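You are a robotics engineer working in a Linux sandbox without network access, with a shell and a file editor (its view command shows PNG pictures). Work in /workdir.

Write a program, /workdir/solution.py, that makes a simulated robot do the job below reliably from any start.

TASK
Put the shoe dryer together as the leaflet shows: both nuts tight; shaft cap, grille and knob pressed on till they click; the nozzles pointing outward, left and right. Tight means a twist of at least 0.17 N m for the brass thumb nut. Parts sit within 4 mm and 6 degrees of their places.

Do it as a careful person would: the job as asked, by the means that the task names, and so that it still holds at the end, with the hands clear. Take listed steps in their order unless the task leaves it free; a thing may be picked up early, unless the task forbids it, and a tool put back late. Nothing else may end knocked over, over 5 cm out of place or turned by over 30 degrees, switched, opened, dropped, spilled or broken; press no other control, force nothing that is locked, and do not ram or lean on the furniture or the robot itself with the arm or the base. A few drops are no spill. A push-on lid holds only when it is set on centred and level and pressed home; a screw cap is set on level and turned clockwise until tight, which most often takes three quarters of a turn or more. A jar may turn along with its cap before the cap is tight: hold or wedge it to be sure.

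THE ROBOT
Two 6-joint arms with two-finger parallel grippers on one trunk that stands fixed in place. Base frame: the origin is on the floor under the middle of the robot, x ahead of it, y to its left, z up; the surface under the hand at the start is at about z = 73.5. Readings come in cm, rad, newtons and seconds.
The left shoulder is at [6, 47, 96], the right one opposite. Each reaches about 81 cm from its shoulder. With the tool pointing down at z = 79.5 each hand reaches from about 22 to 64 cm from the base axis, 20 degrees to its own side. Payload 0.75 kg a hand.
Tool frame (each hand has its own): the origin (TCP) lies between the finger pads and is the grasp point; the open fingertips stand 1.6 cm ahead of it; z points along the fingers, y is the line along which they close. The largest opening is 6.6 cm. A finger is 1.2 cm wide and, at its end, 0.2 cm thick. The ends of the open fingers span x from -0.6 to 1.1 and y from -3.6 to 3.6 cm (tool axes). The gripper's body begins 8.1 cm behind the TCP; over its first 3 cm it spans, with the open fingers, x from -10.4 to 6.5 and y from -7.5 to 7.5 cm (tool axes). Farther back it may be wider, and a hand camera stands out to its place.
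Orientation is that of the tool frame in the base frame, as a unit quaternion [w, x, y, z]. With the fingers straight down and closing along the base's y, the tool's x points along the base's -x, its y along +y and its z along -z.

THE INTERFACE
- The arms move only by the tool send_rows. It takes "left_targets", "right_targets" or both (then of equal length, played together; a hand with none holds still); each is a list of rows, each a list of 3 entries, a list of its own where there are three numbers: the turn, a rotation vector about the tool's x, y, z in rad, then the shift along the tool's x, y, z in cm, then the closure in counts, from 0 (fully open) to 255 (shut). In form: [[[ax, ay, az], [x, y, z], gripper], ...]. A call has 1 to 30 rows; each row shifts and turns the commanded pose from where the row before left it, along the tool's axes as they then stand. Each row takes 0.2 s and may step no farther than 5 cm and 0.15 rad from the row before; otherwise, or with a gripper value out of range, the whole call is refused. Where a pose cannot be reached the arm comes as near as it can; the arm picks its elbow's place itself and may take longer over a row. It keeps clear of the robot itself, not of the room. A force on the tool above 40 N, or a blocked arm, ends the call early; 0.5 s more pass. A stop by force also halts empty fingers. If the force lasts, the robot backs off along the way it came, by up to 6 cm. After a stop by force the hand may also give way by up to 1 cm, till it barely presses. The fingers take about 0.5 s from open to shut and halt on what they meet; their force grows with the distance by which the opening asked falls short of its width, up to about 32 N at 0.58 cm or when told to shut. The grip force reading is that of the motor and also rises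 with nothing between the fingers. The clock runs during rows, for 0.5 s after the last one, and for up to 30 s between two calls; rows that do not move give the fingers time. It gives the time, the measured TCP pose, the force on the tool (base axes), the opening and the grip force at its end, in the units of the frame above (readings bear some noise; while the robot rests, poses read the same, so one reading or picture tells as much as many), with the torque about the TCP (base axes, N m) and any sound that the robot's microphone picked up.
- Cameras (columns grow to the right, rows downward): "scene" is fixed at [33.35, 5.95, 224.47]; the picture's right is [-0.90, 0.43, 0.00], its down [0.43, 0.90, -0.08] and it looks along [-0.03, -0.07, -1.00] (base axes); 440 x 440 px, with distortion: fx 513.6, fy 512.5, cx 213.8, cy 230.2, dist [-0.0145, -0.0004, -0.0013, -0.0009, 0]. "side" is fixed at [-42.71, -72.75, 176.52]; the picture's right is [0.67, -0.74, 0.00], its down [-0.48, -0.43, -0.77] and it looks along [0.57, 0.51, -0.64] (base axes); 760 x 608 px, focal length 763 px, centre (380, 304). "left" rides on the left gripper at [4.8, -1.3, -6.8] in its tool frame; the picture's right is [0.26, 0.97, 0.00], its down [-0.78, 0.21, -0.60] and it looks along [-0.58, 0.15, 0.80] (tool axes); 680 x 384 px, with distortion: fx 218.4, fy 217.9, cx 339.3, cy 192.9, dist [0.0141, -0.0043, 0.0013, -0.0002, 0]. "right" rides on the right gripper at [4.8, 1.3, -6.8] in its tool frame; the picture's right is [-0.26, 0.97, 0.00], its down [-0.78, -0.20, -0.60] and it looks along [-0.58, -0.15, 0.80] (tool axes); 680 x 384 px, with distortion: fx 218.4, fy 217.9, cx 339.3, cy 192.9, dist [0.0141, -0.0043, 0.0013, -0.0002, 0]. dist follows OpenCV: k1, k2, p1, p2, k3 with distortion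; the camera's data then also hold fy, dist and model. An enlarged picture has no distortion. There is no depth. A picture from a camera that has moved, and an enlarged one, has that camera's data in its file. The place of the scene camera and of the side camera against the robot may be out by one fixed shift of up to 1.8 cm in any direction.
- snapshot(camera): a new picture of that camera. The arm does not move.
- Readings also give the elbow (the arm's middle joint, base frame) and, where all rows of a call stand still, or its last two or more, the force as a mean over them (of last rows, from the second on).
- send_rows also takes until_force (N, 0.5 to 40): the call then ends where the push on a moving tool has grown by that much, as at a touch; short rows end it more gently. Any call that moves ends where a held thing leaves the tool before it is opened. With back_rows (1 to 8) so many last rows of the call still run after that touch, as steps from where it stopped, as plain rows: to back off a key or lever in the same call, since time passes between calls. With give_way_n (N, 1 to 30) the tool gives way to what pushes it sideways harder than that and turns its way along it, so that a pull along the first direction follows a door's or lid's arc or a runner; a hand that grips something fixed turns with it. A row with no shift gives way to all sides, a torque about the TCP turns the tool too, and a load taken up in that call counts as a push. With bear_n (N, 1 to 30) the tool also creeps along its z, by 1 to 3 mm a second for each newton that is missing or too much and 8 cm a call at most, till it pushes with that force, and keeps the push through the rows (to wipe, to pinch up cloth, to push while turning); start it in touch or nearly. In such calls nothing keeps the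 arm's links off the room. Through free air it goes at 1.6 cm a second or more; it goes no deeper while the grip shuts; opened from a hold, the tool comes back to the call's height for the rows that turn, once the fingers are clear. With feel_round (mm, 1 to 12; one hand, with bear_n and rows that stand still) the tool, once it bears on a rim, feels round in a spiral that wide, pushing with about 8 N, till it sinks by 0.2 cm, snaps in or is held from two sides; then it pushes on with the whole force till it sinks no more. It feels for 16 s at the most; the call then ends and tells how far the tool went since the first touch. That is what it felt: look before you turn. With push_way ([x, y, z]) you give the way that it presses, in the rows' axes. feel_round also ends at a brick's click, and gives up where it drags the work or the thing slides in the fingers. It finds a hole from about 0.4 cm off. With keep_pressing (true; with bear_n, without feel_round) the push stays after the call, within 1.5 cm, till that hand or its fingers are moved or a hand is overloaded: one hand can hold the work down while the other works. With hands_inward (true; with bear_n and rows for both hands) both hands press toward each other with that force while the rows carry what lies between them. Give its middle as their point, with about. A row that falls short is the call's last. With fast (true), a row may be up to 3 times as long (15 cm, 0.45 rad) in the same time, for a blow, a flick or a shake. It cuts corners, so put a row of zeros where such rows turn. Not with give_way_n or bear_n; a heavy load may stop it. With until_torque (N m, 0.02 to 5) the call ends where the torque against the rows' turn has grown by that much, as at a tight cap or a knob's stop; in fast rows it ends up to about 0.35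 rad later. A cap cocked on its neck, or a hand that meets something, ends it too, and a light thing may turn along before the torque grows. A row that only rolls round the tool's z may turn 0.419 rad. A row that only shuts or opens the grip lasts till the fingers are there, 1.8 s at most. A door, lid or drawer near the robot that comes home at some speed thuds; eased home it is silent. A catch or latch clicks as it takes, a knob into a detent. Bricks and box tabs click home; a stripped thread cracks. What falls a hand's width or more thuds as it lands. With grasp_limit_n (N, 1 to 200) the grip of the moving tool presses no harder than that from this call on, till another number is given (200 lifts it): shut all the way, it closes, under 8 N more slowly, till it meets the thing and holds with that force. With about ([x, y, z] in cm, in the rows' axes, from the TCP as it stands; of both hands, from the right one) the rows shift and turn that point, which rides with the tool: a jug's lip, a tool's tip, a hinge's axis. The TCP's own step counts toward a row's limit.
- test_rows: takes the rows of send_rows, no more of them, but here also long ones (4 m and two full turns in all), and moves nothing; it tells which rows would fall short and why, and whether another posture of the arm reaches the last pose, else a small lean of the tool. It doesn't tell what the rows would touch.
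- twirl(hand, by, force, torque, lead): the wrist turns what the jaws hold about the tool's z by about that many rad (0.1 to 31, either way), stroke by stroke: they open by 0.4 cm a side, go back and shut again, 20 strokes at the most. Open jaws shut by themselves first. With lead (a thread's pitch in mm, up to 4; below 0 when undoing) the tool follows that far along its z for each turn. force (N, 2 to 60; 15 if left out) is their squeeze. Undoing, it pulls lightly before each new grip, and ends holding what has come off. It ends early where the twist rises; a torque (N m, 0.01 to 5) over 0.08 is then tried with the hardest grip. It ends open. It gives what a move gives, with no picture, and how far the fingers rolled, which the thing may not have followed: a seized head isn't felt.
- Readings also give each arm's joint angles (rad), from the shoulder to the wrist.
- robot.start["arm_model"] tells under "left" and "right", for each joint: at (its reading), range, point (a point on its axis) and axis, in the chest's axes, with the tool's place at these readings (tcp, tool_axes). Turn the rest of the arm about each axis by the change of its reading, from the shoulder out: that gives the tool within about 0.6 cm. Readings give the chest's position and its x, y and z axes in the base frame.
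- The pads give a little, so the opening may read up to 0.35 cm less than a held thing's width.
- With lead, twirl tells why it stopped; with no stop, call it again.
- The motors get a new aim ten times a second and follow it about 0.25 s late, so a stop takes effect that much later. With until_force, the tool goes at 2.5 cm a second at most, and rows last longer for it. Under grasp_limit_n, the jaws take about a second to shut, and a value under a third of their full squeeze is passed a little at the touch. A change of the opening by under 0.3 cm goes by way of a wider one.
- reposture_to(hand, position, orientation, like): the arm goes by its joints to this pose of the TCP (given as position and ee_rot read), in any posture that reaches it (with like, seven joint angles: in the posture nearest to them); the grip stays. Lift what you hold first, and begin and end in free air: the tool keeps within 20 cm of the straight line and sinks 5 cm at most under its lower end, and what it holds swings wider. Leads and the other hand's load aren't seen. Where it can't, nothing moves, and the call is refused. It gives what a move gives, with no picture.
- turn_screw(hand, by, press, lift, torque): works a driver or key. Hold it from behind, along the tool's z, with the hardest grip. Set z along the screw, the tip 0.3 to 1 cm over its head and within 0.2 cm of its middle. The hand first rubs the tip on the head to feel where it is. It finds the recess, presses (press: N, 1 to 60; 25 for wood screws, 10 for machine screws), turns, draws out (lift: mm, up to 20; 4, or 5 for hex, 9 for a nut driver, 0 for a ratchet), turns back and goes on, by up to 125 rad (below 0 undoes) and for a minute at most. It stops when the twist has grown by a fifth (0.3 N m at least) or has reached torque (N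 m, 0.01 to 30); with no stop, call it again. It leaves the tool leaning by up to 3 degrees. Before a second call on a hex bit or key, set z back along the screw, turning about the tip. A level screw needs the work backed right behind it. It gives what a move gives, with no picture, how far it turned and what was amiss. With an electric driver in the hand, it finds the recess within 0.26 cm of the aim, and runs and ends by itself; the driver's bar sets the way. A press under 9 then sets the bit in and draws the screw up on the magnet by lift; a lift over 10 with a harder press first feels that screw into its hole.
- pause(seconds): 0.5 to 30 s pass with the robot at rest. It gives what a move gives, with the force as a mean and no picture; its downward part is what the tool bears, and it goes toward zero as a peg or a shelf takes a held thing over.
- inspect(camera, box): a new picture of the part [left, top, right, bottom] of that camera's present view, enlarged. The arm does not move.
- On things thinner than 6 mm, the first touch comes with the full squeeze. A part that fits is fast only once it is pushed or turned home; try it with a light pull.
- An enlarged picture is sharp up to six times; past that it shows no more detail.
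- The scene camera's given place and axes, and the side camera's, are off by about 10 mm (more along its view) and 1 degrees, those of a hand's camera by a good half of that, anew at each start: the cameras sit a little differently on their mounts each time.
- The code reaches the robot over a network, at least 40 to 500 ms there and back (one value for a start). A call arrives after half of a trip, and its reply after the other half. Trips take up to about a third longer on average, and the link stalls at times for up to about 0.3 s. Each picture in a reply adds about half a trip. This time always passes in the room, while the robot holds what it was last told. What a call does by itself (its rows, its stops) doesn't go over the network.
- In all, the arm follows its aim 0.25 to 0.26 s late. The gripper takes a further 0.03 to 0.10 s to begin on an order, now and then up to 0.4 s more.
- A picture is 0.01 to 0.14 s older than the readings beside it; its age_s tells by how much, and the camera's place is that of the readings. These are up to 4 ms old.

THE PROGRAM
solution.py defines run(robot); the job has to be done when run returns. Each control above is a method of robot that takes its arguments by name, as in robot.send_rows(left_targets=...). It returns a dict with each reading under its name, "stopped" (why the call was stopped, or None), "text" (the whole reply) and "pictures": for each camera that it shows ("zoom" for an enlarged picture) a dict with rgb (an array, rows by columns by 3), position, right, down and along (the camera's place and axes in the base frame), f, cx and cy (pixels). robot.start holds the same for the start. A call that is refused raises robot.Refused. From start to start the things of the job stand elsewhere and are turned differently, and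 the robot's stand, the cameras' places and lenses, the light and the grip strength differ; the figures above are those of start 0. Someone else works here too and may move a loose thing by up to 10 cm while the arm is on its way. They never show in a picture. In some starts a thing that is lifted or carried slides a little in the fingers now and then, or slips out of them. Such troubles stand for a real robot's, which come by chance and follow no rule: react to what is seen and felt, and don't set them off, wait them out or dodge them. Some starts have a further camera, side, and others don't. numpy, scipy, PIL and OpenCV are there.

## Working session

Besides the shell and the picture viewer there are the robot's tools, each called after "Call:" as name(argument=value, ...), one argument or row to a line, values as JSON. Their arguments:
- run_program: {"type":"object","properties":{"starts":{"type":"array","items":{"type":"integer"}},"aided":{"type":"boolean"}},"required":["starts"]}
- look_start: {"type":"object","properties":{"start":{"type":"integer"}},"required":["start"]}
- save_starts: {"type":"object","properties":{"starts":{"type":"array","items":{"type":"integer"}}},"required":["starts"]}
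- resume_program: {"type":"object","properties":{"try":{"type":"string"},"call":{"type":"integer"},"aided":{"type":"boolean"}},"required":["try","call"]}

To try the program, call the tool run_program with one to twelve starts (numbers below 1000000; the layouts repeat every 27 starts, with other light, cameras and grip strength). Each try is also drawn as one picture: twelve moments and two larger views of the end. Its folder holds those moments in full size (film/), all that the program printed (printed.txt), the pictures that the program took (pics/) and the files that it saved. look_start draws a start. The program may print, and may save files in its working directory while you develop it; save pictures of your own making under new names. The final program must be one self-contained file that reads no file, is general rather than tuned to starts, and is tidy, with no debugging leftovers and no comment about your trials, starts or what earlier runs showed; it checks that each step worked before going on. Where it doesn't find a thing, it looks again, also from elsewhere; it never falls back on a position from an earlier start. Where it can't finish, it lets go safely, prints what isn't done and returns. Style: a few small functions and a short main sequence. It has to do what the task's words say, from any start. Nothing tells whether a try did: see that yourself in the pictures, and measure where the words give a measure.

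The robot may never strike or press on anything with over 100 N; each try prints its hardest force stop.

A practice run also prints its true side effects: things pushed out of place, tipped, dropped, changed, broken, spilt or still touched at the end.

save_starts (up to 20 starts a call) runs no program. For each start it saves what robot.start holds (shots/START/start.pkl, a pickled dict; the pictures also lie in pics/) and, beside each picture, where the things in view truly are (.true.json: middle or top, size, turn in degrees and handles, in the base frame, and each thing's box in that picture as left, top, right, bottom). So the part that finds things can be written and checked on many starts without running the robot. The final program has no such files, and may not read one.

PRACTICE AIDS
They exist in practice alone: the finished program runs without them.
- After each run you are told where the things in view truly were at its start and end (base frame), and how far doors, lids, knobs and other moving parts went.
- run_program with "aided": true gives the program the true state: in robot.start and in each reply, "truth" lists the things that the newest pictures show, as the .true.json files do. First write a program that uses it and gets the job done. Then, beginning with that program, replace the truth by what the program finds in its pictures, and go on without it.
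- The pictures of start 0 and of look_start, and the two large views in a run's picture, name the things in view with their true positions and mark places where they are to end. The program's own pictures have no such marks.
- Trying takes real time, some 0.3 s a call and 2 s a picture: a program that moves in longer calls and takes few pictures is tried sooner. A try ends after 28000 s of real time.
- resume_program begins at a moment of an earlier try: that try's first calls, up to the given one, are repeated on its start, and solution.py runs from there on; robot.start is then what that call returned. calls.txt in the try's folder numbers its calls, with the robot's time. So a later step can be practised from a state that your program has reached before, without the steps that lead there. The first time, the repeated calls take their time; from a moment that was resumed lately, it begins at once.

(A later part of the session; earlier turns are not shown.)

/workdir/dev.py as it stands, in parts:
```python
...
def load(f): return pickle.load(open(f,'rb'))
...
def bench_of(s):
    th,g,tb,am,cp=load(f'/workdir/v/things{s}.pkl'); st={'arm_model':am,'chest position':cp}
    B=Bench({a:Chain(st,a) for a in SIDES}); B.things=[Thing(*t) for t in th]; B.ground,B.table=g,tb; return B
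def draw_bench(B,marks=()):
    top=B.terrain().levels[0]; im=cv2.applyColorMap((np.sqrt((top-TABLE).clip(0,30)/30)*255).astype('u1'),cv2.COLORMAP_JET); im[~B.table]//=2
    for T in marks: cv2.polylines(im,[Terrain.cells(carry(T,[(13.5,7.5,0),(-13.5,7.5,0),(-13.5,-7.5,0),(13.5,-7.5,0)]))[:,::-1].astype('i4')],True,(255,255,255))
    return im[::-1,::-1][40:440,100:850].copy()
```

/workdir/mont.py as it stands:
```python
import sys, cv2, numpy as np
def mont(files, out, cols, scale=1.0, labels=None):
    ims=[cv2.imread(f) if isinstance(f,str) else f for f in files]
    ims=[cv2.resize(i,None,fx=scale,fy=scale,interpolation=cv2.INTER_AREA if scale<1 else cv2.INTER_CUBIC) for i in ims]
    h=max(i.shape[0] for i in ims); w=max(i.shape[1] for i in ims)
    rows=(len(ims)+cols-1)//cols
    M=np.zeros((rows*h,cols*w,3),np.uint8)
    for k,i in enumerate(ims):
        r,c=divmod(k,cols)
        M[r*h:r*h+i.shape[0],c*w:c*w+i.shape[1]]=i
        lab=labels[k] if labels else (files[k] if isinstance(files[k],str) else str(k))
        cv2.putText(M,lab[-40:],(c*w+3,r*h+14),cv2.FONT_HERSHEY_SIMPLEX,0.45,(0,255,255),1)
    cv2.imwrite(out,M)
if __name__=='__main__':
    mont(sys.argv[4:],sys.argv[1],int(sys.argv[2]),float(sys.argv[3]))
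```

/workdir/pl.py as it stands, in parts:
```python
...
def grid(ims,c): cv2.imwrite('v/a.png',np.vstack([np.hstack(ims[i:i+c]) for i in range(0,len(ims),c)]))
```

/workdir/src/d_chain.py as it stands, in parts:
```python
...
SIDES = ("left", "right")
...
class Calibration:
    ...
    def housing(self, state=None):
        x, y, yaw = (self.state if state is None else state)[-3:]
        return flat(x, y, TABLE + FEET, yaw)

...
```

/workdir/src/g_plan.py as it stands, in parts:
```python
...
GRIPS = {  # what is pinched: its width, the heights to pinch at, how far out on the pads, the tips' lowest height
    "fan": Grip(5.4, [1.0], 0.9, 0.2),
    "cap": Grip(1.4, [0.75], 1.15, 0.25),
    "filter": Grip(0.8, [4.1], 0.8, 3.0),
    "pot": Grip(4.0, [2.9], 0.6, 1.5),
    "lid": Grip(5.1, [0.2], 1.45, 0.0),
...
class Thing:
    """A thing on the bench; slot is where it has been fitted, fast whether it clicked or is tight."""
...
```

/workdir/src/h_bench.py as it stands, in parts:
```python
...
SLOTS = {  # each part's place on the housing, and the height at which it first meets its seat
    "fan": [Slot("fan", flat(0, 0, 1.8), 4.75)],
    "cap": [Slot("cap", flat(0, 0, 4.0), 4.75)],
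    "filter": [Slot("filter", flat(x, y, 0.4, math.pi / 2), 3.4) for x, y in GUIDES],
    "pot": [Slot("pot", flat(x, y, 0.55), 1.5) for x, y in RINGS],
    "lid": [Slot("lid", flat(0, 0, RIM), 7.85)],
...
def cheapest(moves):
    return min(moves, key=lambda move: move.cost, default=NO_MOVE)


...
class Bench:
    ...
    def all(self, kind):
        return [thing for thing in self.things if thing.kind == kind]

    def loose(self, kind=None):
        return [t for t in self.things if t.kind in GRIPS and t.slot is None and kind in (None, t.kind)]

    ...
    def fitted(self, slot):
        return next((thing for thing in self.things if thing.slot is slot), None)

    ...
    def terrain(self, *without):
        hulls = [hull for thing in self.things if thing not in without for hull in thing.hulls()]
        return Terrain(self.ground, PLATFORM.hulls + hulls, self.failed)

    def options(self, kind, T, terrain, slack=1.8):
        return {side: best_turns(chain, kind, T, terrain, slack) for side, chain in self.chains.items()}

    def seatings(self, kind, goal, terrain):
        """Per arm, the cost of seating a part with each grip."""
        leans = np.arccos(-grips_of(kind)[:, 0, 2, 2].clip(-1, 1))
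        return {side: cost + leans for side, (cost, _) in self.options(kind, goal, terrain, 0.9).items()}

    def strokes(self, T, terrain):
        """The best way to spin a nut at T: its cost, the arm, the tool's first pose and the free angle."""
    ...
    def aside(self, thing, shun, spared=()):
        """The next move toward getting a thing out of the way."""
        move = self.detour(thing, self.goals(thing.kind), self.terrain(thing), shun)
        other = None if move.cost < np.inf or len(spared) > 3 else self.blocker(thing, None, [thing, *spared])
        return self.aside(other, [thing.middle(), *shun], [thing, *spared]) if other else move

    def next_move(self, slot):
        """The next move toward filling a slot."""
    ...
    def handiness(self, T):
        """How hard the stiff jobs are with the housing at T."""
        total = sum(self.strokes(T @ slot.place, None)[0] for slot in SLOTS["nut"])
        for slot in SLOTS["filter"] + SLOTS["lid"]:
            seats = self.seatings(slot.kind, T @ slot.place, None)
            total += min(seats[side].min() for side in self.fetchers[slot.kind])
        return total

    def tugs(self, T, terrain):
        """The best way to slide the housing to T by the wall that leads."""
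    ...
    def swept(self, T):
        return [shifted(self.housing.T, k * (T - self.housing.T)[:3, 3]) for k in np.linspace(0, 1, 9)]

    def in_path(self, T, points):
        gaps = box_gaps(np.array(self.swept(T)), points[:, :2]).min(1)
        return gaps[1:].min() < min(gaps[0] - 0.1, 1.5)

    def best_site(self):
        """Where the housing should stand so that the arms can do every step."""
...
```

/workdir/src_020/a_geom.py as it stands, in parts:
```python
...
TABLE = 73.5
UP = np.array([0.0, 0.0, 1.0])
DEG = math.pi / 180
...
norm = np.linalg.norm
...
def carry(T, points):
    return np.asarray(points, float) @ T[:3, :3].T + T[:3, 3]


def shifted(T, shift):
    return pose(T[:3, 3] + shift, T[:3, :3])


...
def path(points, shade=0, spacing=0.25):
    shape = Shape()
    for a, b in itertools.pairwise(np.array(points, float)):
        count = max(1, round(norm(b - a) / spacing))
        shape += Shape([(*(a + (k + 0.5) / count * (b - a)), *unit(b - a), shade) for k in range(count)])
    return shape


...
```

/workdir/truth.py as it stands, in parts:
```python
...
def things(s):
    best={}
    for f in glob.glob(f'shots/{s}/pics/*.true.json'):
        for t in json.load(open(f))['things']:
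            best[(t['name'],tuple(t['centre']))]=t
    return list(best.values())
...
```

```bash
cd /workdir; cat > t22.py <<'E'
from dev import *
for s in map(int,sys.argv[1:]):
    B=bench_of(s); site=B.best_site(); print(s,B.fetchers)
    H=B.housing.T
    for dy in np.arange(-12,24,3):
        row=[]
        for dx in np.arange(-24,4,3):
            T=shifted(H,(dx,dy,0))
            st=[B.strokes(T@sl.place,None)[0] for sl in SLOTS['nut']]
            row.append('%4.0f/%3.0f'%(sum(st),B.handiness(T)))
        print('%5.1f'%(H[1,3]+dy),' '.join(row))
    print(H[0,3]+np.arange(-24,4,3))
E
python t22.py 1; cat v/t20a.log v/t20b.log
```

```text
1 {'filter': ['left'], 'lid': ['left']}
-21.2    2/inf    2/inf    2/inf    2/inf    2/inf    2/inf    2/inf    2/inf    3/inf    5/inf
-18.2    2/inf    2/inf    2/inf    2/inf    2/inf    2/inf    2/inf    2/inf    3/inf    7/inf
-15.2    2/inf    2/inf    2/inf    2/inf    2/inf    2/inf    2/inf    3/inf    6/inf    9/inf
-12.2    2/inf    2/inf    2/inf    2/inf    2/inf    2/inf    2/inf    4/inf    8/inf  inf/inf
 -9.2    2/inf    2/inf    2/inf    2/inf    2/inf    2/inf    4/inf    7/inf  inf/inf  inf/inf
 -6.2    2/  6    2/  7    2/  8    2/  9    2/inf    4/inf    7/inf   13/inf  inf/inf  inf/inf
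 -3.2    2/  4    2/  4    2/  5    3/  5    4/  8    7/ 12   13/ 20  inf/inf  inf/inf  inf/inf
 -0.2    2/  3    2/  3    3/  4    4/  6    7/  9   13/ 16  inf/inf  inf/inf  inf/inf  inf/inf
  2.8    2/  2    2/  2    2/  3    3/  3    5/  6    8/  9  inf/inf  inf/inf  inf/inf  inf/inf
  5.8    2/  2    2/  2    2/  2    2/  2    3/  3    5/  5    8/  9  inf/inf  inf/inf  inf/inf
  8.8    2/  2    2/  2    2/  2    2/  2    2/  2    3/  3    5/  5    8/  9  inf/inf  inf/inf
 11.8    2/  2    2/  2    2/  2    2/  2    2/  2    2/  2    3/  3    5/  6    9/ 10  inf/inf
[25.73 28.73 31.73 34.73 37.73 40.73 43.73 46.73 49.73 52.73]
0: H(42,-5)->(33,-3) h=7 [19s] ~knob ~nut ~fan tug r3 | r0 l15 l22 l0 l0 l30 l0 l15 l30 r0 r0 r22 r7 r0 r30 r7 r29 r7 r12 extra=3 34s
1: H(50,-9)->(50,-9) h=inf [16s] r7 r7 ~filter r15 ~filter r0 r30 r22 l44 r22 r0 r7 r15 r37 r30 r37 r37 r44 r33 r46 FAIL:nozzle extra=2 24s
2: H(44,6)->(41,8) h=3 [21s] tug l3 | ~fan l0 l7 l0 l0 l0 l15 l0 l0 l0 l15 l0 r65 r50 r44 r15 r44(c12) ~nozzle ~nozzle ~nozzle ~nozzle ~nozzle ~nozzle LOOP:nozzle r22 r36 extra=7 49s
14: H(48,-10)->(48,-10) h=inf [17s] r7 l44 ~filter r15 ~filter r0 r22 r22(c12) l37 r15 FAIL:nut r0 ~nozzle r22 r30 r15 r37 r0 r37 r21 r3 ~nozzle ~nozzle ~nozzle ~nozzle ~nozzle ~nozzle LOOP:nozzle extra=9 44s
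15: H(50,-2)->(50,-2) h=inf [18s] r22 r22 l22(c13) ~filter r15 l15 r7 l22 l44 r7 r22 r44 r44 l30 r44 r0 r52(c13) r37 r29 r32 extra=1 23s
16: H(55,12)->(46,15) h=2 [21s] ~short tube ~fan ~cap tug l3 | l0 l0 l0 l0 l0 l15 l0 l0 l0 ~grille l0 r30 ~long tube l0 l0 FAIL:long tube r30 l33 ~nozzle l30 ~nozzle l30 ~nozzle ~nozzle ~nozzle ~nozzle ~nozzle ~nozzle LOOP:nozzle extra=13 65s
```

```bash
cd /workdir; cat > t22.py <<'E'
from dev import *
ims=[]
for s in map(int,sys.argv[1:]):
    B=bench_of(s); self=B; start=B.housing.T
    fixed = self.terrain(*self.loose(), *self.all("stand"))
    self.fetchers = {kind: [side for side, (cost, _) in self.options(kind, self.all(kind)[0].T, fixed).items() if cost.min() < 8] or SIDES for kind in ("filter", "lid")}
    print(s,B.fetchers)
    clutter = self.grid[::3, ::3][((self.ground > TABLE + 1) | ~self.table)[::3, ::3]]
    clutter = clutter[norm(clutter - start[:3, 3], axis=1) < 45]
    outlines = {t: carry(t.T, np.r_[t.shape.corners, t.shape.edges[::2, :3]]) for t in self.things if t is not self.housing}
    for dy in np.arange(-3,22,3):
        row=[]
        for dx in np.arange(-21,4,3):
            T=shifted(start,(dx,dy,0))
            bad=[t.kind[:3] for t,p in outlines.items() if self.in_path(T,p) and (t.kind not in GRIPS or t.kind in ('lid','filter'))]
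            row.append('%3.0f%s%-7s'%(B.handiness(T),'C' if self.in_path(T,clutter) else ' ',''.join(bad)[:7]))
        print('%5.1f'%(start[1,3]+dy),' '.join(row))
    print(start[0,3]+np.arange(-21,4,3))
    ims.append(draw_bench(B))
cv2.imwrite('v/a.png',np.vstack(ims))
E
rm -f v/a.png; python t22.py 1 14 15; cat v/t20a.log v/t20b.log
```

```text
1 {'filter': ['left'], 'lid': ['left']}
-12.2 infC        infC        infC        inf rac     inf rac     inf rac     inf rac     inf rac     inf rac    
 -9.2 infC        infC        infC        inf         inf         inf         inf         inf         inf        
 -6.2   7C          8Clid       9Clid     inf lid     inf lid     inf lid     inf lid     inf lid     inf lid    
 -3.2   4Clid       5Clid       5Clid       8 lid      12 lid      20 lid     inf lid     inf lid     inf lid    
 -0.2   3Clid       4Clid       6Clid       9 lid      16 lid     inf lid     inf lid     inf lid     inf lid    
  2.8   2Clid       3Clid       3Clid       6 lid       9 lid     inf lid     inf lid     inf lid     inf lid    
  5.8   2Clid       2Clid       2Clid       3 lid       5 lid       9 lid     inf lid     inf lid     inf lid    
  8.8   2Clid       2Clid       2Clid       2 lid       3 lid       5 lid       9 lid     inf lid     inf lid    
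 11.8   2Clid       2Clid       2Clid       2 lid       2 lid       3 lid       6 lid      10 lid     inf lid    
[28.73 31.73 34.73 37.73 40.73 43.73 46.73 49.73 52.73]
14 {'filter': ['left'], 'lid': ['left']}
-12.9 infC        infC        infC        inf         inf         inf         inf         inf         inf        
 -9.9 infC        infC        infC        inf         inf         inf         inf         inf         inf        
 -6.9 infClid     infClid     infClid     inf lid     inf lid     inf lid     inf lid     inf lid     inf lid    
 -3.9   5Clid       5Clid       6Clid       8 lid      12 lid     inf lid     inf lid     inf lid     inf lid    
 -0.9   3Clid       4Clid       4Clid       7 lid      11 lid     inf lid     inf lid     inf lid     inf lid    
  2.1   2Clid       3Clid       3Clid       5 lid       8 lid      11 lid     inf lid     inf lid     inf lid    
  5.1   2Clid       2Clid       2Clidsta    3 lidsta    4 lidsta    7 lidsta   11 lidsta  inf lidsta  inf lidsta 
  8.1   2Clid       2Clidfils   2Clidfils   2 lidfils   2 lidfils   4 lidfils   7 lidfils  14 lidfils inf lidfils
 11.1   2Clidfils   2Clidfils   2Clidfilf   2 lidfilf   2 lidfilf   2 lidfilf   4 lidfilf   8 lidfilf inf lidfilf
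[26.94 29.94 32.94 35.94 38.94 41.94 44.94 47.94 50.94]
15 {'filter': ['left'], 'lid': ['left']}
 -5.4 infC        infC        inf         inf         inf rac     inf rac     inf rac     inf rac     inf rac    
 -2.4   5Clid       6Clid       8 lid     inf         inf         inf         inf         inf         inf        
  0.6   3Clid       4Clid       5 lid       9 lid      13 lid     inf lid     inf lid     inf lid     inf lid    
  3.6   2Clid       3Clid       3 lid       4 lid       8 lid      12 lid     inf lid     inf lid     inf lid    
  6.6   2Clid       2Clid       2 lid       3 lid       4 lid       8 lid      12 lid     inf lid     inf lid    
  9.6   2Clid       2Clid       2 lid       2 lid       3 lid       4 lid       8 lid     inf lid     inf lid    
 12.6   2Clid       2Clid       2 lid       2 lid       2 lid       3 lid       5 lid       9 lid     inf lid    
 15.6   2Clid       2Clid       2 lid       2 lid       2 lid       2 lid       3 lid       6 lid      10 lid    
 18.6   2Clidfils   2Clidfils   2 lidfils   2 lidfils   2 lidsta    2 lid       2 lid       3 lid       8 lid    
[29.02 32.02 35.02 38.02 41.02 44.02 47.02 50.02 53.02]
0: H(42,-5)->(33,-3) h=7 [19s] ~knob ~nut ~fan tug r3 | r0 l15 l22 l0 l0 l30 l0 l15 l30 r0 r0 r22 r7 r0 r30 r7 r29 r7 r12 extra=3 34s
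1: H(50,-9)->(50,-9) h=inf [16s] r7 r7 ~filter r15 ~filter r0 r30 r22 l44 r22 r0 r7 r15 r37 r30 r37 r37 r44 r33 r46 FAIL:nozzle extra=2 24s
2: H(44,6)->(41,8) h=3 [21s] tug l3 | ~fan l0 l7 l0 l0 l0 l15 l0 l0 l0 l15 l0 r65 r50 r44 r15 r44(c12) ~nozzle ~nozzle ~nozzle ~nozzle ~nozzle ~nozzle LOOP:nozzle r22 r36 extra=7 49s
3: H(53,2)->(42,5) h=8 [17s] ~nut ~fan ~cap tug l4 | l0 l15 l7 l7 l0 l30 l7 l7 r7 r22 r37(c14) r30 r65 r22 r0 ~nozzle ~nozzle ~nozzle ~nozzle ~nozzle ~nozzle LOOP:nozzle r44 r31(c13) r16 extra=9 56s
14: H(48,-10)->(48,-10) h=inf [17s] r7 l44 ~filter r15 ~filter r0 r22 r22(c12) l37 r15 FAIL:nut r0 ~nozzle r22 r30 r15 r37 r0 r37 r21 r3 ~nozzle ~nozzle ~nozzle ~nozzle ~nozzle ~nozzle LOOP:nozzle extra=9 44s
15: H(50,-2)->(50,-2) h=inf [18s] r22 r22 l22(c13) ~filter r15 l15 r7 l22 l44 r7 r22 r44 r44 l30 r44 r0 r52(c13) r37 r29 r32 extra=1 23s
16: H(55,12)->(46,15) h=2 [21s] ~short tube ~fan ~cap tug l3 | l0 l0 l0 l0 l0 l15 l0 l0 l0 ~grille l0 r30 ~long tube l0 l0 FAIL:long tube r30 l33 ~nozzle l30 ~nozzle l30 ~nozzle ~nozzle ~nozzle ~nozzle ~nozzle ~nozzle LOOP:nozzle extra=13 65s
17: H(44,6)->(42,9) h=3 [20s] tug l3 | l0 l0 l0 l0 l0 l15 l0 ~nut r44 FAIL:nut l0 r15 r65(c14) l0 r37 r7 r50(c14) ~nozzle l37 r6 FAIL:nozzle extra=2 29s
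```

View /workdir/v/a.png

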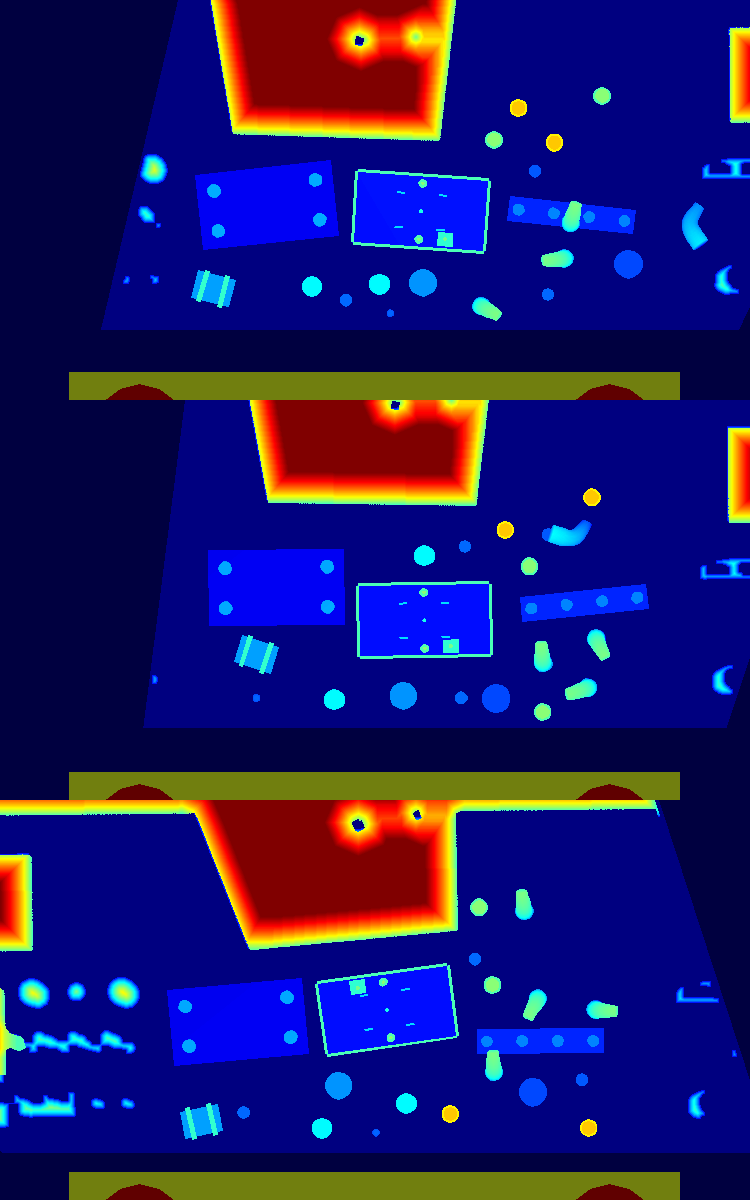

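```bash
cd /workdir; diff src_020/g_plan.py src/g_plan.py; diff src_020/h_bench.py src/h_bench.py; diff src_020/d_chain.py src/d_chain.py; cat v/t20a.log v/t20b.log | cut -c1-250
```

```text
12c12
<     "nut": Grip(2.38, [0.5], 1.3, 0.15, 0.0),
---
>     "nut": Grip(2.38, [1.1], 0.85, 0.25, 0.3),
20a21
> SNAPPING = ("cap", "grille", "knob")
25c26
<     """A thing on the bench; slot is where it has been fitted."""
---
>     """A thing on the bench; slot is where it has been fitted, fast whether it clicked or is tight."""
28c29
<         self.kind, self.shape, self.T, self.slot = kind, SHAPES[kind], T, None
---
>         self.kind, self.shape, self.T, self.slot, self.fast = kind, SHAPES[kind], T, None, False
38c39
<     """A height map of the bench, widened by growing margins."""
---
>     """A height map of the bench, widened by growing margins, and tool poses that led to trouble."""
43,44c44,45
<     def __init__(self, ground, hulls):
<         top = ground.copy()
---
>     def __init__(self, ground, hulls, failed=()):
>         top, self.failed = ground.copy(), failed
70a72,75
>     def room(self, chain, tools, points):
>         """The room round the hand's points, or none where the forearm has too little."""
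>         return np.where(self.clearance(chain.forearm(tools)) < 2.6, -1, self.clearance(points))
> 
109c114
<     downs = [] if upright else NOZZLE_DOWN[:2] if kind == "nozzle" else []
---
>     downs = FALLEN[kind][:2] if kind == "nozzle" and not upright else []
123c128,129
<         points = carry_all(tools[some], hand_points(width))
---
>         skin = hand_points(width)
>         points = carry_all(tools[some], np.r_[skin, skin[skin[:, 2] < -14][::2] - (0, 0, 6)])
125c131
<         room = terrain.clearance(points)
---
>         room = terrain.room(chain, tools[some], points)
126a133,135
>         for T in terrain.failed:
>             unlike = ((tools - T) ** 2)[..., :3, :3].sum((-1, -2))
>             cost += 3 * np.exp(-unlike / 0.3) * (norm((tools - T)[..., :3, 3], axis=-1) < 7)
14c14
<     "knob": [Slot("knob", flat(*TIMER, 6.5), 7.3)],
---
>     "knob": [Slot("knob", flat(*TIMER, DECK), 7.3)],
16,17c16,17
<     "nozzle": [Slot("nozzle", flat(x, y, z, math.pi * (x < 0)), z + SPIGOT)
<                for x, y in SPIGOTS for z in [DECK + (12.2 if y > 0 else 6.2)]],
---
>     "nozzle": [Slot("nozzle", flat(x, y, z - 2.3, math.pi * (x < 0)), z)
>                for x, y in SPIGOTS for z in [DECK + (14.2 if y > 0 else 8.2)]],
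37c37
<         self.chains, self.things, self.reserved = chains, [], []
---
>         self.chains, self.things, self.reserved, self.failed, self.ghosts = chains, [], [], [], []
53a54,59
>     def fitted(self, slot):
>         return next((thing for thing in self.things if thing.slot is slot), None)
> 
>     def on_housing(self, thing):
>         return box_gaps(self.housing.T, thing.middle()[None, :2])[0] < 0.5
> 
65c71,72
<         return Terrain(self.ground, PLATFORM.hulls + [h for t in self.things if t not in without for h in t.hulls()])
---
>         hulls = [hull for thing in self.things if thing not in without for hull in thing.hulls()]
>         return Terrain(self.ground, PLATFORM.hulls + hulls, self.failed)
71,74c78,94
<         """Per arm, the cost of seating a part with each grip. A nut has to be held straight."""
<         leans = np.degrees(np.arccos(-grips_of(kind)[:, 0, 2, 2].clip(-1, 1)))
<         extra = np.where(leans > 8, np.inf, leans / 4) if kind == "nut" else leans / 60
<         return {side: cost + extra for side, (cost, _) in self.options(kind, goal, terrain, 0.9).items()}
---
>         """Per arm, the cost of seating a part with each grip."""
>         leans = np.arccos(-grips_of(kind)[:, 0, 2, 2].clip(-1, 1))
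>         return {side: cost + leans for side, (cost, _) in self.options(kind, goal, terrain, 0.9).items()}
> 
>     def strokes(self, T, terrain):
>         """The best way to spin a nut at T: its cost, the arm, the tool's first pose and the free angle."""
>         spins, ways = np.linspace(-2.7, 2.7, 19), [(np.inf, None, None, 0)]
>         for (side, chain), lean in itertools.product(self.chains.items(), (0, 3, 6)):
>             x, y, _ = T[:3, 3] - chain.shoulder
>             axis = pose(T[:3, 3] + 1.1 * UP, about_z(math.atan2(y, x)) @ about_y(-lean * DEG) @ DOWNWARD)
>             tools = np.array([axis @ flat(0, 0, -0.95, spin) for spin in spins])
>             cost = efforts(chain, tools, terrain, 3.8)
>             for free, run in itertools.groupby(range(len(spins)), lambda k: cost[k] < np.inf):
>                 run = list(run)
>                 if free and len(run) > 4:
>                     ways.append((cost[run].mean() + lean / 2 + 20 / len(run), side, tools[run[0]], np.ptp(spins[run])))
>         return min(ways, key=lambda way: way[0])
174,175c194,195
<         total = 0
<         for slot in SLOTS["filter"] + SLOTS["lid"] + SLOTS["nut"]:
---
>         total = sum(self.strokes(T @ slot.place, None)[0] for slot in SLOTS["nut"])
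>         for slot in SLOTS["filter"] + SLOTS["lid"]:
177,178c197
<             sides = SIDES if slot.kind == "nut" else self.fetchers[slot.kind]
<             total += min(seats[side].min() for side in sides)
---
>             total += min(seats[side].min() for side in self.fetchers[slot.kind])
7,8c7,8
< JOINTS_LOW = np.array([-1.9, -1.2, 0, -1.75, 0.2, -2.9])
< JOINTS_HIGH = np.array([1.9, 1.16, 2.85, 1.75, 2.08, 2.9])
---
> JOINTS_LOW = np.array([-1.9, -1.2, 0, -1.75, 0.2, -2.8])
> JOINTS_HIGH = np.array([1.9, 1.16, 2.85, 1.75, 2.08, 2.8])
72a73,79
>     def forearm(self, T):
>         """Points along the underside of the forearm."""
>         q = self.joints(T)
>         swing, drop = q[..., None, 0], q[..., None, 1] + self.bend
>         elbow = self.upper * np.stack([np.cos(swing) * np.sin(drop), np.sin(swing) * np.sin(drop), np.cos(drop)], -1)
>         return self.shoulder - 4 * UP + elbow + np.linspace(0, 1, 7)[:, None] * (self.wrist(T)[..., None, :] - elbow)
> 
120,121c127,128
<     def update(self, miss, cover):
<         """Take in a measurement whose miss(state) should be zero; tell how unlikely it was."""
---
>     def update(self, miss, cover, most=np.inf):
>         """Take in a measurement whose miss(state) should be zero, unless it is too unlikely."""
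130,131c137,139
<         self.state, self.cover = x, self.cover - gain @ J @ self.cover
<         return surprise
---
>         if surprise < most:
>             self.state, self.cover = x, self.cover - gain @ J @ self.cover
>         return surprise < most
134,136c142,149
<         seen = inv(view.camera) @ fit.T
<         return self.update(lambda x: offset(self.camera(name, q, x) @ seen, self.housing(x), fit.middle),
<                            4 * fit.cover + inv(doubt(0.04, 0.12)))
---
>         """Take in a sighting of the housing; one that does not fit means that it has slid."""
>         def miss(x):
>             return offset(self.camera(name, q, x) @ inv(view.camera) @ fit.T, self.housing(x), fit.middle)
> 
>         cover = 4 * fit.cover + inv(doubt(0.04, 0.12))
>         if not self.update(miss, cover, 4):
>             self.doubt_housing(1.0, 3 * DEG)
>             self.update(miss, cover)
140,141c153,154
<         return self.update(lambda x: offset(self.mount(side, x) @ seen, np.eye(4), fit.middle),
<                            4 * fit.cover + inv(doubt(0.02, 0.15)))
---
>         self.update(lambda x: offset(self.mount(side, x) @ seen, np.eye(4), fit.middle),
>                     4 * fit.cover + inv(doubt(0.02, 0.15)))
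0: H(42,-5)->(33,-3) h=7 [19s] ~knob ~nut ~fan tug r3 | r0 l15 l22 l0 l0 l30 l0 l15 l30 r0 r0 r22 r7 r0 r30 r7 r29 r7 r12 extra=3 34s
1: H(50,-9)->(50,-9) h=inf [16s] r7 r7 ~filter r15 ~filter r0 r30 r22 l44 r22 r0 r7 r15 r37 r30 r37 r37 r44 r33 r46 FAIL:nozzle extra=2 24s
2: H(44,6)->(41,8) h=3 [21s] tug l3 | ~fan l0 l7 l0 l0 l0 l15 l0 l0 l0 l15 l0 r65 r50 r44 r15 r44(c12) ~nozzle ~nozzle ~nozzle ~nozzle ~nozzle ~nozzle LOOP:nozzle r22 r36 extra=7 49s
3: H(53,2)->(42,5) h=8 [17s] ~nut ~fan ~cap tug l4 | l0 l15 l7 l7 l0 l30 l7 l7 r7 r22 r37(c14) r30 r65 r22 r0 ~nozzle ~nozzle ~nozzle ~nozzle ~nozzle ~nozzle LOOP:nozzle r44 r31(c13) r16 extra=9 56s
14: H(48,-10)->(48,-10) h=inf [17s] r7 l44 ~filter r15 ~filter r0 r22 r22(c12) l37 r15 FAIL:nut r0 ~nozzle r22 r30 r15 r37 r0 r37 r21 r3 ~nozzle ~nozzle ~nozzle ~nozzle ~nozzle ~nozzle LOOP:nozzle extra=9 44s
15: H(50,-2)->(50,-2) h=inf [18s] r22 r22 l22(c13) ~filter r15 l15 r7 l22 l44 r7 r22 r44 r44 l30 r44 r0 r52(c13) r37 r29 r32 extra=1 23s
16: H(55,12)->(46,15) h=2 [21s] ~short tube ~fan ~cap tug l3 | l0 l0 l0 l0 l0 l15 l0 l0 l0 ~grille l0 r30 ~long tube l0 l0 FAIL:long tube r30 l33 ~nozzle l30 ~nozzle l30 ~nozzle ~nozzle ~nozzle ~nozzle ~nozzle ~nozzle LOOP:nozzle extra=13 65s
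17: H(44,6)->(42,9) h=3 [20s] tug l3 | l0 l0 l0 l0 l0 l15 l0 ~nut r44 FAIL:nut l0 r15 r65(c14) l0 r37 r7 r50(c14) ~nozzle l37 r6 FAIL:nozzle extra=2 29s
```

```bash
cd /workdir; sleep 420; cat v/t20a.log v/t20b.log | cut -c1-250
```

```text
0: H(42,-5)->(33,-3) h=7 [19s] ~knob ~nut ~fan tug r3 | r0 l15 l22 l0 l0 l30 l0 l15 l30 r0 r0 r22 r7 r0 r30 r7 r29 r7 r12 extra=3 34s
1: H(50,-9)->(50,-9) h=inf [16s] r7 r7 ~filter r15 ~filter r0 r30 r22 l44 r22 r0 r7 r15 r37 r30 r37 r37 r44 r33 r46 FAIL:nozzle extra=2 24s
2: H(44,6)->(41,8) h=3 [21s] tug l3 | ~fan l0 l7 l0 l0 l0 l15 l0 l0 l0 l15 l0 r65 r50 r44 r15 r44(c12) ~nozzle ~nozzle ~nozzle ~nozzle ~nozzle ~nozzle LOOP:nozzle r22 r36 extra=7 49s
3: H(53,2)->(42,5) h=8 [17s] ~nut ~fan ~cap tug l4 | l0 l15 l7 l7 l0 l30 l7 l7 r7 r22 r37(c14) r30 r65 r22 r0 ~nozzle ~nozzle ~nozzle ~nozzle ~nozzle ~nozzle LOOP:nozzle r44 r31(c13) r16 extra=9 56s
4: H(39,-9)->(39,-9) h=10 [20s] l22 l30 ~filter r15 l15 r7 l22 l22 r0 r7 r0 r7 r15 r0 r22 r7 r15 r2 r1 r13 extra=1 27s
5: H(46,-2)->(39,1) h=9 [20s] ~nut ~knob ~pot ~fan tug l4 | l0 l37 l0 l15 l0 l22 l0 r22 ~short tube r22 r7 r0 r44 r30 r0 r0 r31 r41 r4 r58(c13) extra=5 45s
6: H(44,2)->(39,6) h=3 [23s] ~short tube ~pot tug l3 | l0 l15 l0 l0 l0 r0 l0 r30 l22 r22 r7 r57 r44 r7 l30 ~nozzle r50 r37 r17 FAIL:nozzle extra=3 38s
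7: H(43,1)->(34,4) h=3 [21s] tug l3 | l0 r7 l0 l0 l0 l15 l0 r22 l30 r7 r0 r37 r37 r0 l44 r30 r44 FAIL:nozzle FAIL:nozzle extra=0 26s
8: H(45,-3)->(37,0) h=9 [17s] ~fan ~cap tug r4 | r7 l0 l0 l15 l0 l30 l7 r15 r0 r0 r0 r37 r37 r0 r44 r36 r22 r2 FAIL:nozzle extra=2 25s
9: H(46,-5)->(36,1) h=6 [19s] ~nut ~fan ~knob tug r4 | r0 l0 l0 l7 l0 r0 l7 r15 r7 r15 r30 r37 r22 r0 r0 r35(c13) r40 r3 FAIL:nozzle extra=3 32s
10: H(49,3)->(44,7) h=7 [14s] tug l3 | l0 r30 l0 l7 l0 r15 l0 l15 r22 r30 r30 l50 r57 r22 r57 r43(c12) ~nozzle ~nozzle ~nozzle ~nozzle ~nozzle ~nozzle LOOP:nozzle r30 ~nozzle r37 extra=7 35s
11: H(49,-8)->(49,-8) h=inf [18s] r7 FAIL:cap ~filter r15 ~filter r7 l22 ~pot r7 l37 r22 r0 r7 r15 r37 r22 r0 r30 r42 r42 r2 r43 extra=3 28s
12: H(45,2)->(42,5) h=8 [20s] tug l3 | ~fan l22 l0 l0 l7 l0 l22 l0 r37 none:nut l0 l0 r65 r44 r44 r0 ~nozzle ~nozzle ~nozzle ~nozzle ~nozzle ~nozzle LOOP:nozzle r45 r15 ~nozzle r30 extra=8 62s
13: H(44,6)->(42,9) h=3 [24s] tug l3 | l0 r37 l0 l0 l0 l15 l0 l0 l7 r37 r22 r65(c14) l22 r22 r7 l22 ~nozzle ~nozzle ~nozzle ~nozzle ~nozzle ~nozzle LOOP:nozzle r39 FAIL:nozzle extra=6 54s
14: H(48,-10)->(48,-10) h=inf [17s] r7 l44 ~filter r15 ~filter r0 r22 r22(c12) l37 r15 FAIL:nut r0 ~nozzle r22 r30 r15 r37 r0 r37 r21 r3 ~nozzle ~nozzle ~nozzle ~nozzle ~nozzle ~nozzle LOOP:nozzle extra=9 44s
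15: H(50,-2)->(50,-2) h=inf [18s] r22 r22 l22(c13) ~filter r15 l15 r7 l22 l44 r7 r22 r44 r44 l30 r44 r0 r52(c13) r37 r29 r32 extra=1 23s
16: H(55,12)->(46,15) h=2 [21s] ~short tube ~fan ~cap tug l3 | l0 l0 l0 l0 l0 l15 l0 l0 l0 ~grille l0 r30 ~long tube l0 l0 FAIL:long tube r30 l33 ~nozzle l30 ~nozzle l30 ~nozzle ~nozzle ~nozzle ~nozzle ~nozzle ~nozzle LOOP:nozzle extra=13 65s
17: H(44,6)->(42,9) h=3 [20s] tug l3 | l0 l0 l0 l0 l0 l15 l0 ~nut r44 FAIL:nut l0 r15 r65(c14) l0 r37 r7 r50(c14) ~nozzle l37 r6 FAIL:nozzle extra=2 29s
18: H(54,1)->(36,1) h=6 [20s] ~pot ~nut ~pot ~cap ~nut ~fan tug linf | l0 l0 l0 l15 l0 r0 l0 l7 r0 r7 r30 r37 r22 r50 r0 r29 r46 FAIL:nozzle FAIL:nozzle extra=6 61s
19: H(39,6)->(39,6) h=3 [23s] l0 r22 l7 l15 l22 l22 l0 l0 ~short tube r30 r22 l0 r57 r44 r7 r0 r56 r43 r14 r25(c13) extra=1 30s
20: H(43,3)->(31,-0) h=3 [22s] ~cap ~fan tug l6 | l0 r0 l0 l0 l0 l30 l0 r0 l37 r0 r37 r30 r22 r44 r30 r31 r21 r1 r22 extra=2 33s
21: H(54,-3)->(36,-3) h=7 [18s] ~cap ~nut ~fan tug linf | l7 r0 l0 l15 l0 l30 l0 r7 r0 r0 r7 r30 r30 r0 r37 r30 r32 r2 ~nozzle r22 extra=4 33s
22: H(46,-8)->(37,-5) h=6 [17s] ~fan tug r3 | r7 l22 l15 l15 r15 l0 l0 l0 r7 r0 r22 r22 r0 r0 r0 r34 r3 r9 r6 extra=1 23s
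23: H(44,7)->(42,8) h=4 [27s] tug l3 | l0 l0 l0 l0 l0 r7 l0 l30 FAIL:nut r30 r30 l44 r50 r15 r37 r53 ~nozzle ~nozzle ~nozzle ~nozzle ~nozzle ~nozzle LOOP:nozzle r22 r37 extra=6 54s
24: H(49,-7)->(35,-2) h=6 [19s] ~pot ~nut ~short tube ~fan tug r3 | l7 l7 l0 l15 l0 r0 l0 r7 r15 r0 r7 r30 r15 r0 r50 r16 r32 r14 r3 extra=4 44s
25: H(59,-9)->(41,-2) h=15 [14s] ~nut ~nut ~fan ~cap tug r7 | l15 r7 l0 ~filter ~filter ~filter ~filter ~filter ~filter LOOP:filter l0 r0 l7 r15 r0 r7 r0 r37 r22 r37 r44 r38 r22 r2 r35 extra=10 42s
26: H(50,-4)->(43,-3) h=7 [21s] ~short tube tug r3 | l22 l22 l22 l15 l30 l22 l7 r22 r0 r7 r22 r37 r22 r37 r0 r30 r29 r2 r32 extra=1 29s
```

```bash
cd /workdir; cat > t20.py <<'E'
from dev import *
ALL=[s for v in SLOTS.values() for s in v]
def lean(T): return math.acos(-T[2,2])/DEG
def dump(B,s,slot):
    pickle.dump(([(t.kind,t.T.copy(),[i for i,x in enumerate(ALL) if x is t.slot]) for t in B.things],[i for i,x in enumerate(ALL) if x is slot][0]),open(f'v/fail{s}_{slot.kind[:3]}.pkl','wb'))
def undump(s,k):
    B=bench_of(s); th,i=load(f'v/fail{s}_{k}.pkl'); B.things=[]
    for k,T,j in th: B.things.append(Thing(k,T)); B.things[-1].slot=ALL[j[0]] if j else None
    return B,ALL[i]
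def sim(s):
    B=bench_of(s); t0=time.process_time(); H=B.housing.T
    if os.environ.get('CACHE') and os.path.exists(f'v/site{s}.pkl'):
        site,h=load(f'v/site{s}.pkl'); site=H if np.allclose(site,H) else site
    else: site=B.best_site(); h=B.handiness(site); pickle.dump((site,h),open(f'v/site{s}.pkl','wb'))
    txt=f'{s}: H({H[0,3]:.0f},{H[1,3]:.0f})->({site[0,3]:.0f},{site[1,3]:.0f}) h={h:.0f} [{time.process_time()-t0:.0f}s]'; n=0; dumped=set()
    if site is not H:
        B.reserved=B.swept(site)
        for k in range(10):
            way=[t for t in B.loose() if B.in_path(site,carry(t.T,t.shape.corners))]
            if not way: break
            m=cheapest(B.aside(t,[]) for t in way)
            if m.thing is None or m.cost==np.inf: txt+=' CANNOT CLEAR '+str([t.kind for t in way]); break
            m.thing.T=m.goal; txt+=f' ~{m.thing.kind}'; n+=1
        m=B.tugs(site,B.terrain()); txt+=f' tug {m.side[0]}{m.cost:.0f} |'; B.housing.T=site; B.reserved=[]
    for name,slots in SLOTS.items():
        for slot in sorted(slots,key=lambda sl:-norm((B.housing.T@sl.place)[:2,3]-(6,-47))//8*100+sl.place[2,3]):
            if not B.loose(slot.kind): txt+=' none:'+slot.kind; continue
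            for k in range(4):
                m=B.next_move(slot)
                if (m.cost==np.inf or not m.final) and slot.kind not in dumped: dump(B,s,slot); dumped|={slot.kind} if m.cost==np.inf or k else set()
                if m.cost==np.inf: txt+=f' FAIL:{slot.kind}'; break
                m.thing.T=m.goal
                if m.final: m.thing.slot=slot; txt+=f' {m.side[0]}{lean(m.pick):.0f}'+(f'(c{m.cost:.0f})' if m.cost>12 else ''); break
                txt+=f' ~{m.thing.kind}'; n+=1
            else: txt+=' LOOP:'+slot.kind
            if not B.fitted(slot): t=B.loose(slot.kind)[0]; t.slot=slot; t.T=B.housing.T@slot.place
            if slot.kind=='nut':
                t=B.fitted(slot); c=B.strokes(shifted(t.T,.5*UP),B.terrain(t)); txt+=f'[{c[0]:.0f},{c[3]:.1f}]'
    print(txt,f'extra={n} {time.process_time()-t0:.0f}s',flush=True)
if __name__=='__main__':
    for s in sys.argv[1:]: sim(int(s))
E
(python t20.py 2 11 16 1 > v/t20a.log 2>&1 &) ; python t20.py 17 8 18 14 > v/t20b.log 2>&1; sleep 15; cat v/t20?.log
cat > t22.py <<'E'
from t20 import *
for a in sys.argv[1:]:
    s,k=a.split('_'); B,slot=undump(int(s),k); goal=B.housing.T@slot.place
    print(a,'goal',goal[:3,3],goal[:2,0])
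    for t in B.loose(slot.kind):
        ter=B.terrain(t); p=B.options(t.kind,t.T,ter); p0=B.options(t.kind,t.T,None); se=B.seatings(t.kind,goal,ter); s0=B.seatings(t.kind,goal,None)
        print('  ',t.T[:3,3],round(t.T[2,2],2),*['%s pick %.1f(%d)/%.1f seat %.1f(%d)/%.1f(%d) both %.1f |'%(d[0],p[d][0].min(),np.isfinite(p[d][0]).sum(),p0[d][0].min(),se[d].min(),np.isfinite(se[d]).sum(),s0[d].min(),np.isfinite(s0[d]).sum(),(p[d][0]+se[d]).min()) for d in SIDES])
E
ls v/fail*; python t22.py $(ls v/fail* | sed 's/v.fail//;s/.pkl//')
```

```text
2: H(44,6)->(41,8) h=3 [23s] tug l3 | ~fan l0 l7 l0 l0 l0 l15 l0 l0[3,5.4] l0[2,5.4] l15 l0 r65 r50 r44 r15 r44(c12) ~nozzle ~nozzle ~nozzle ~nozzle LOOP:nozzle r22 r29 extra=5 44s
11: H(49,-8)->(49,-8) h=inf [16s] r7 FAIL:cap ~filter r15 ~filter r7 l22 ~pot r7 l37 r22[inf,0.0] r0[2,5.4] r7 r15 r37 r22 r0 r30 r42 r42 r2 r43 extra=3 23s
16: H(55,12)->(46,15) h=2 [16s] ~short tube ~fan ~cap tug l3 | l0 l0 l0 l0 l0 l15 l0 l0[2,5.4] l0[2,5.4] ~grille l0 r30 ~long tube l0 l0 FAIL:long tube r30 l33 ~nozzle l30 ~nozzle l30 ~nozzle ~nozzle ~nozzle ~nozzle LOOP:nozzle extra=11 51s
1: H(50,-9)->(50,-9) h=inf [18s] r7 r7 ~filter r15 ~filter r0 r30 r22 l44 r22[inf,0.0] r0[2,5.4] r7 r15 r37 r30 r37 r37 r44 r33 r46 FAIL:nozzle extra=2 25s
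17: H(44,6)->(42,9) h=3 [15s] tug l3 | l0 l0 l0 l0 l0 l15 l0 ~nut r44[3,5.4] FAIL:nut[2,5.4] l0 r15 r65(c14) l0 r37 r7 r50(c14) ~nozzle l37 r6 FAIL:nozzle extra=2 25s
8: H(45,-3)->(37,0) h=9 [18s] ~fan ~cap tug r4 | r7 l0 l0 l15 l0 l30 l7 r15[7,5.4] r0[2,5.4] r0 r0 r37 r37 r0 r44 r36 r22 r2 FAIL:nozzle extra=2 27s
18: H(54,1)->(36,1) h=6 [18s] ~pot ~nut ~pot ~cap ~nut ~fan tug linf | l0 l0 l0 l15 l0 r0 l0 l7[5,5.4] r0[2,5.4] r7 r30 r37 r22 r50 r0 r29 r46 FAIL:nozzle FAIL:nozzle extra=6 61s
14: H(48,-10)->(48,-10) h=inf [16s] r7 l44 ~filter r15 ~filter r0 r22 r22(c12) l37 r15[8,5.4] FAIL:nut[2,5.4] r0 ~nozzle r22 r30 r15 r37 r0 r37 r21 r3 ~nozzle ~nozzle ~nozzle ~nozzle LOOP:nozzle extra=7 35s
v/fail11_cap.pkl
v/fail11_fil.pkl
v/fail11_pot.pkl
v/fail14_fil.pkl
v/fail14_kno.pkl
v/fail14_noz.pkl
v/fail14_nut.pkl
v/fail16_gri.pkl
v/fail16_lon.pkl
v/fail16_noz.pkl
v/fail17_noz.pkl
v/fail17_nut.pkl
v/fail18_noz.pkl
v/fail1_fil.pkl
v/fail1_noz.pkl
v/fail2_fan.pkl
v/fail2_noz.pkl
v/fail8_noz.pkl
11_cap goal [48.93 -8.49 77.71] [ 0. -1.]
   [63.25 -4.82 73.5 ] 1.0 l pick inf(0)/inf seat 6.3(5)/3.3(10) both inf | r pick inf(0)/3.7 seat 3.6(14)/0.6(21) both inf |
11_fil goal [ 48.93 -12.69  74.11] [1. 0.]
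   [35.54 31.26 74.1 ] 1.0 l pick 0.6(15)/0.0 seat inf(0)/inf(0) both inf | r pick inf(0)/inf seat 3.1(7)/0.1(17) both inf |
11_pot goal [ 48.94 -17.69  74.26] [ 0. -1.]
   [33.04 24.11 73.5 ] 1.0 l pick 0.4(16)/0.0 seat inf(0)/inf(0) both inf | r pick inf(0)/inf seat 1.2(8)/0.0(23) both inf |
14_fil goal [ 48.01 -14.09  74.09] [1.   0.02]
   [40.42 21.7  74.1 ] 1.0 l pick 0.4(11)/0.0 seat inf(0)/inf(0) both inf | r pick inf(0)/inf seat 3.0(7)/0.0(15) both inf |
14_kno goal [ 42.83 -15.18  80.09] [ 0.02 -1.  ]
   [ 65.06 -34.71  73.5 ] 1.0 l pick inf(0)/inf seat 6.0(3)/3.8(8) both inf | r pick inf(0)/0.9 seat 1.2(18)/0.0(23) both inf |
14_noz goal [ 44.12 -20.16  85.99] [ 0.02 -1.  ]
   [ 37.7 -53.3  75.9] -0.21 l pick inf(0)/inf seat 10.3(1)/7.3(1) both inf | r pick 0.8(19)/0.4 seat 3.6(91)/0.0(171) both inf |
14_nut goal [42.34 -9.99 80.09] [ 0.02 -1.  ]
   [ 62.71 -18.02  73.5 ] 1.0 l pick inf(0)/inf seat 3.5(12)/2.2(14) both inf | r pick inf(0)/1.6 seat 1.2(19)/0.0(23) both inf |
16_gri goal [45.81 15.32 79.81] [ 0.1  -0.99]
   [ 41.01 -35.82  73.5 ] 1.0 l pick inf(0)/inf seat 0.4(16)/0.0(23) both inf | r pick 1.4(14)/0.0 seat inf(0)/4.6(6) both inf |
16_lon goal [50.86  5.59 80.09] [ 0.1  -0.99]
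   [71.84 -7.35 73.5 ] 1.0 l pick inf(0)/inf seat 1.5(47)/1.1(53) both inf | r pick inf(0)/inf seat 2.5(34)/2.1(35) both inf |
16_noz goal [42.9   4.75 86.  ] [ 0.1  -0.99]
   [ 45.7 -40.5  75.9] -0.21 l pick inf(0)/inf seat 4.1(52)/0.3(124) both inf | r pick 0.8(24)/0.4 seat 4.8(35)/1.4(55) both inf |
17_noz goal [46.43 -0.72 91.99] [-0. -1.]
   [ 39.58 -37.73  73.37] 1.0 l pick inf(0)/inf seat 4.4(63)/1.4(89) both inf | r pick inf(0)/0.1 seat 4.4(50)/1.4(62) both inf |
17_nut goal [36.82  9.49 80.1 ] [-0. -1.]
   [55.79  3.17 73.5 ] 1.0 l pick inf(0)/2.2 seat 1.2(18)/0.0(23) both inf | r pick inf(0)/3.6 seat 2.8(13)/1.4(18) both inf |
18_noz goal [40.25 -9.08 86.  ] [ 0.05 -1.  ]
   [ 46.77 -34.72  73.47] 1.0 l pick inf(0)/inf seat 4.6(35)/1.5(79) both inf | r pick inf(0)/0.0 seat 3.0(80)/0.0(137) both inf |
   [ 48.56 -18.25  73.43] 1.0 l pick inf(0)/inf seat 4.6(35)/1.5(79) both inf | r pick inf(0)/0.1 seat 3.0(85)/0.0(137) both inf |
1_fil goal [ 49.43 -13.37  74.1 ] [ 1.   -0.07]
   [33.64 30.27 74.1 ] 1.0 l pick 0.4(11)/0.0 seat inf(0)/inf(0) both inf | r pick inf(0)/inf seat 5.1(7)/0.1(17) both inf |
1_noz goal [ 45.02 -19.07  86.  ] [-0.07 -1.  ]
   [ 47.42 -39.12  73.46] 1.0 l pick inf(0)/inf seat 9.2(3)/6.2(4) both inf | r pick inf(0)/0.0 seat 3.7(89)/0.0(162) both inf |
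2_fan goal [40.98  8.   75.51] [ 0. -1.]
   [58.12  1.79 73.5 ] 1.0 l pick 5.8(2)/3.1 seat 0.8(9)/0.0(21) both inf | r pick inf(0)/3.9 seat 8.5(3)/2.3(14) both inf |
2_noz goal [44.95 18.21 92.01] [-0.  1.]
   [ 53.21 -15.36  73.43] 1.0 l pick inf(0)/inf seat 3.0(139)/0.0(153) both inf | r pick 2.8(24)/0.7 seat 8.0(11)/5.0(13) both inf |
   [ 40.9 -48.5  73.5] 1.0 l pick inf(0)/inf seat 3.0(139)/0.0(153) both inf | r pick 0.4(40)/0.0 seat 8.0(11)/5.0(13) both inf |
   [ 45.95 -11.67  73.53] 1.0 l pick inf(0)/3.8 seat 3.0(139)/0.0(153) both inf | r pick 3.8(1)/0.2 seat 8.0(11)/5.0(13) both inf |
8_noz goal [ 33.54 -10.39  86.01] [ 0.05 -1.  ]
   [ 49.33 -38.4   73.49] 1.0 l pick inf(0)/inf seat 4.4(44)/1.4(87) both inf | r pick inf(0)/0.0 seat 3.7(77)/0.0(167) both inf |
```

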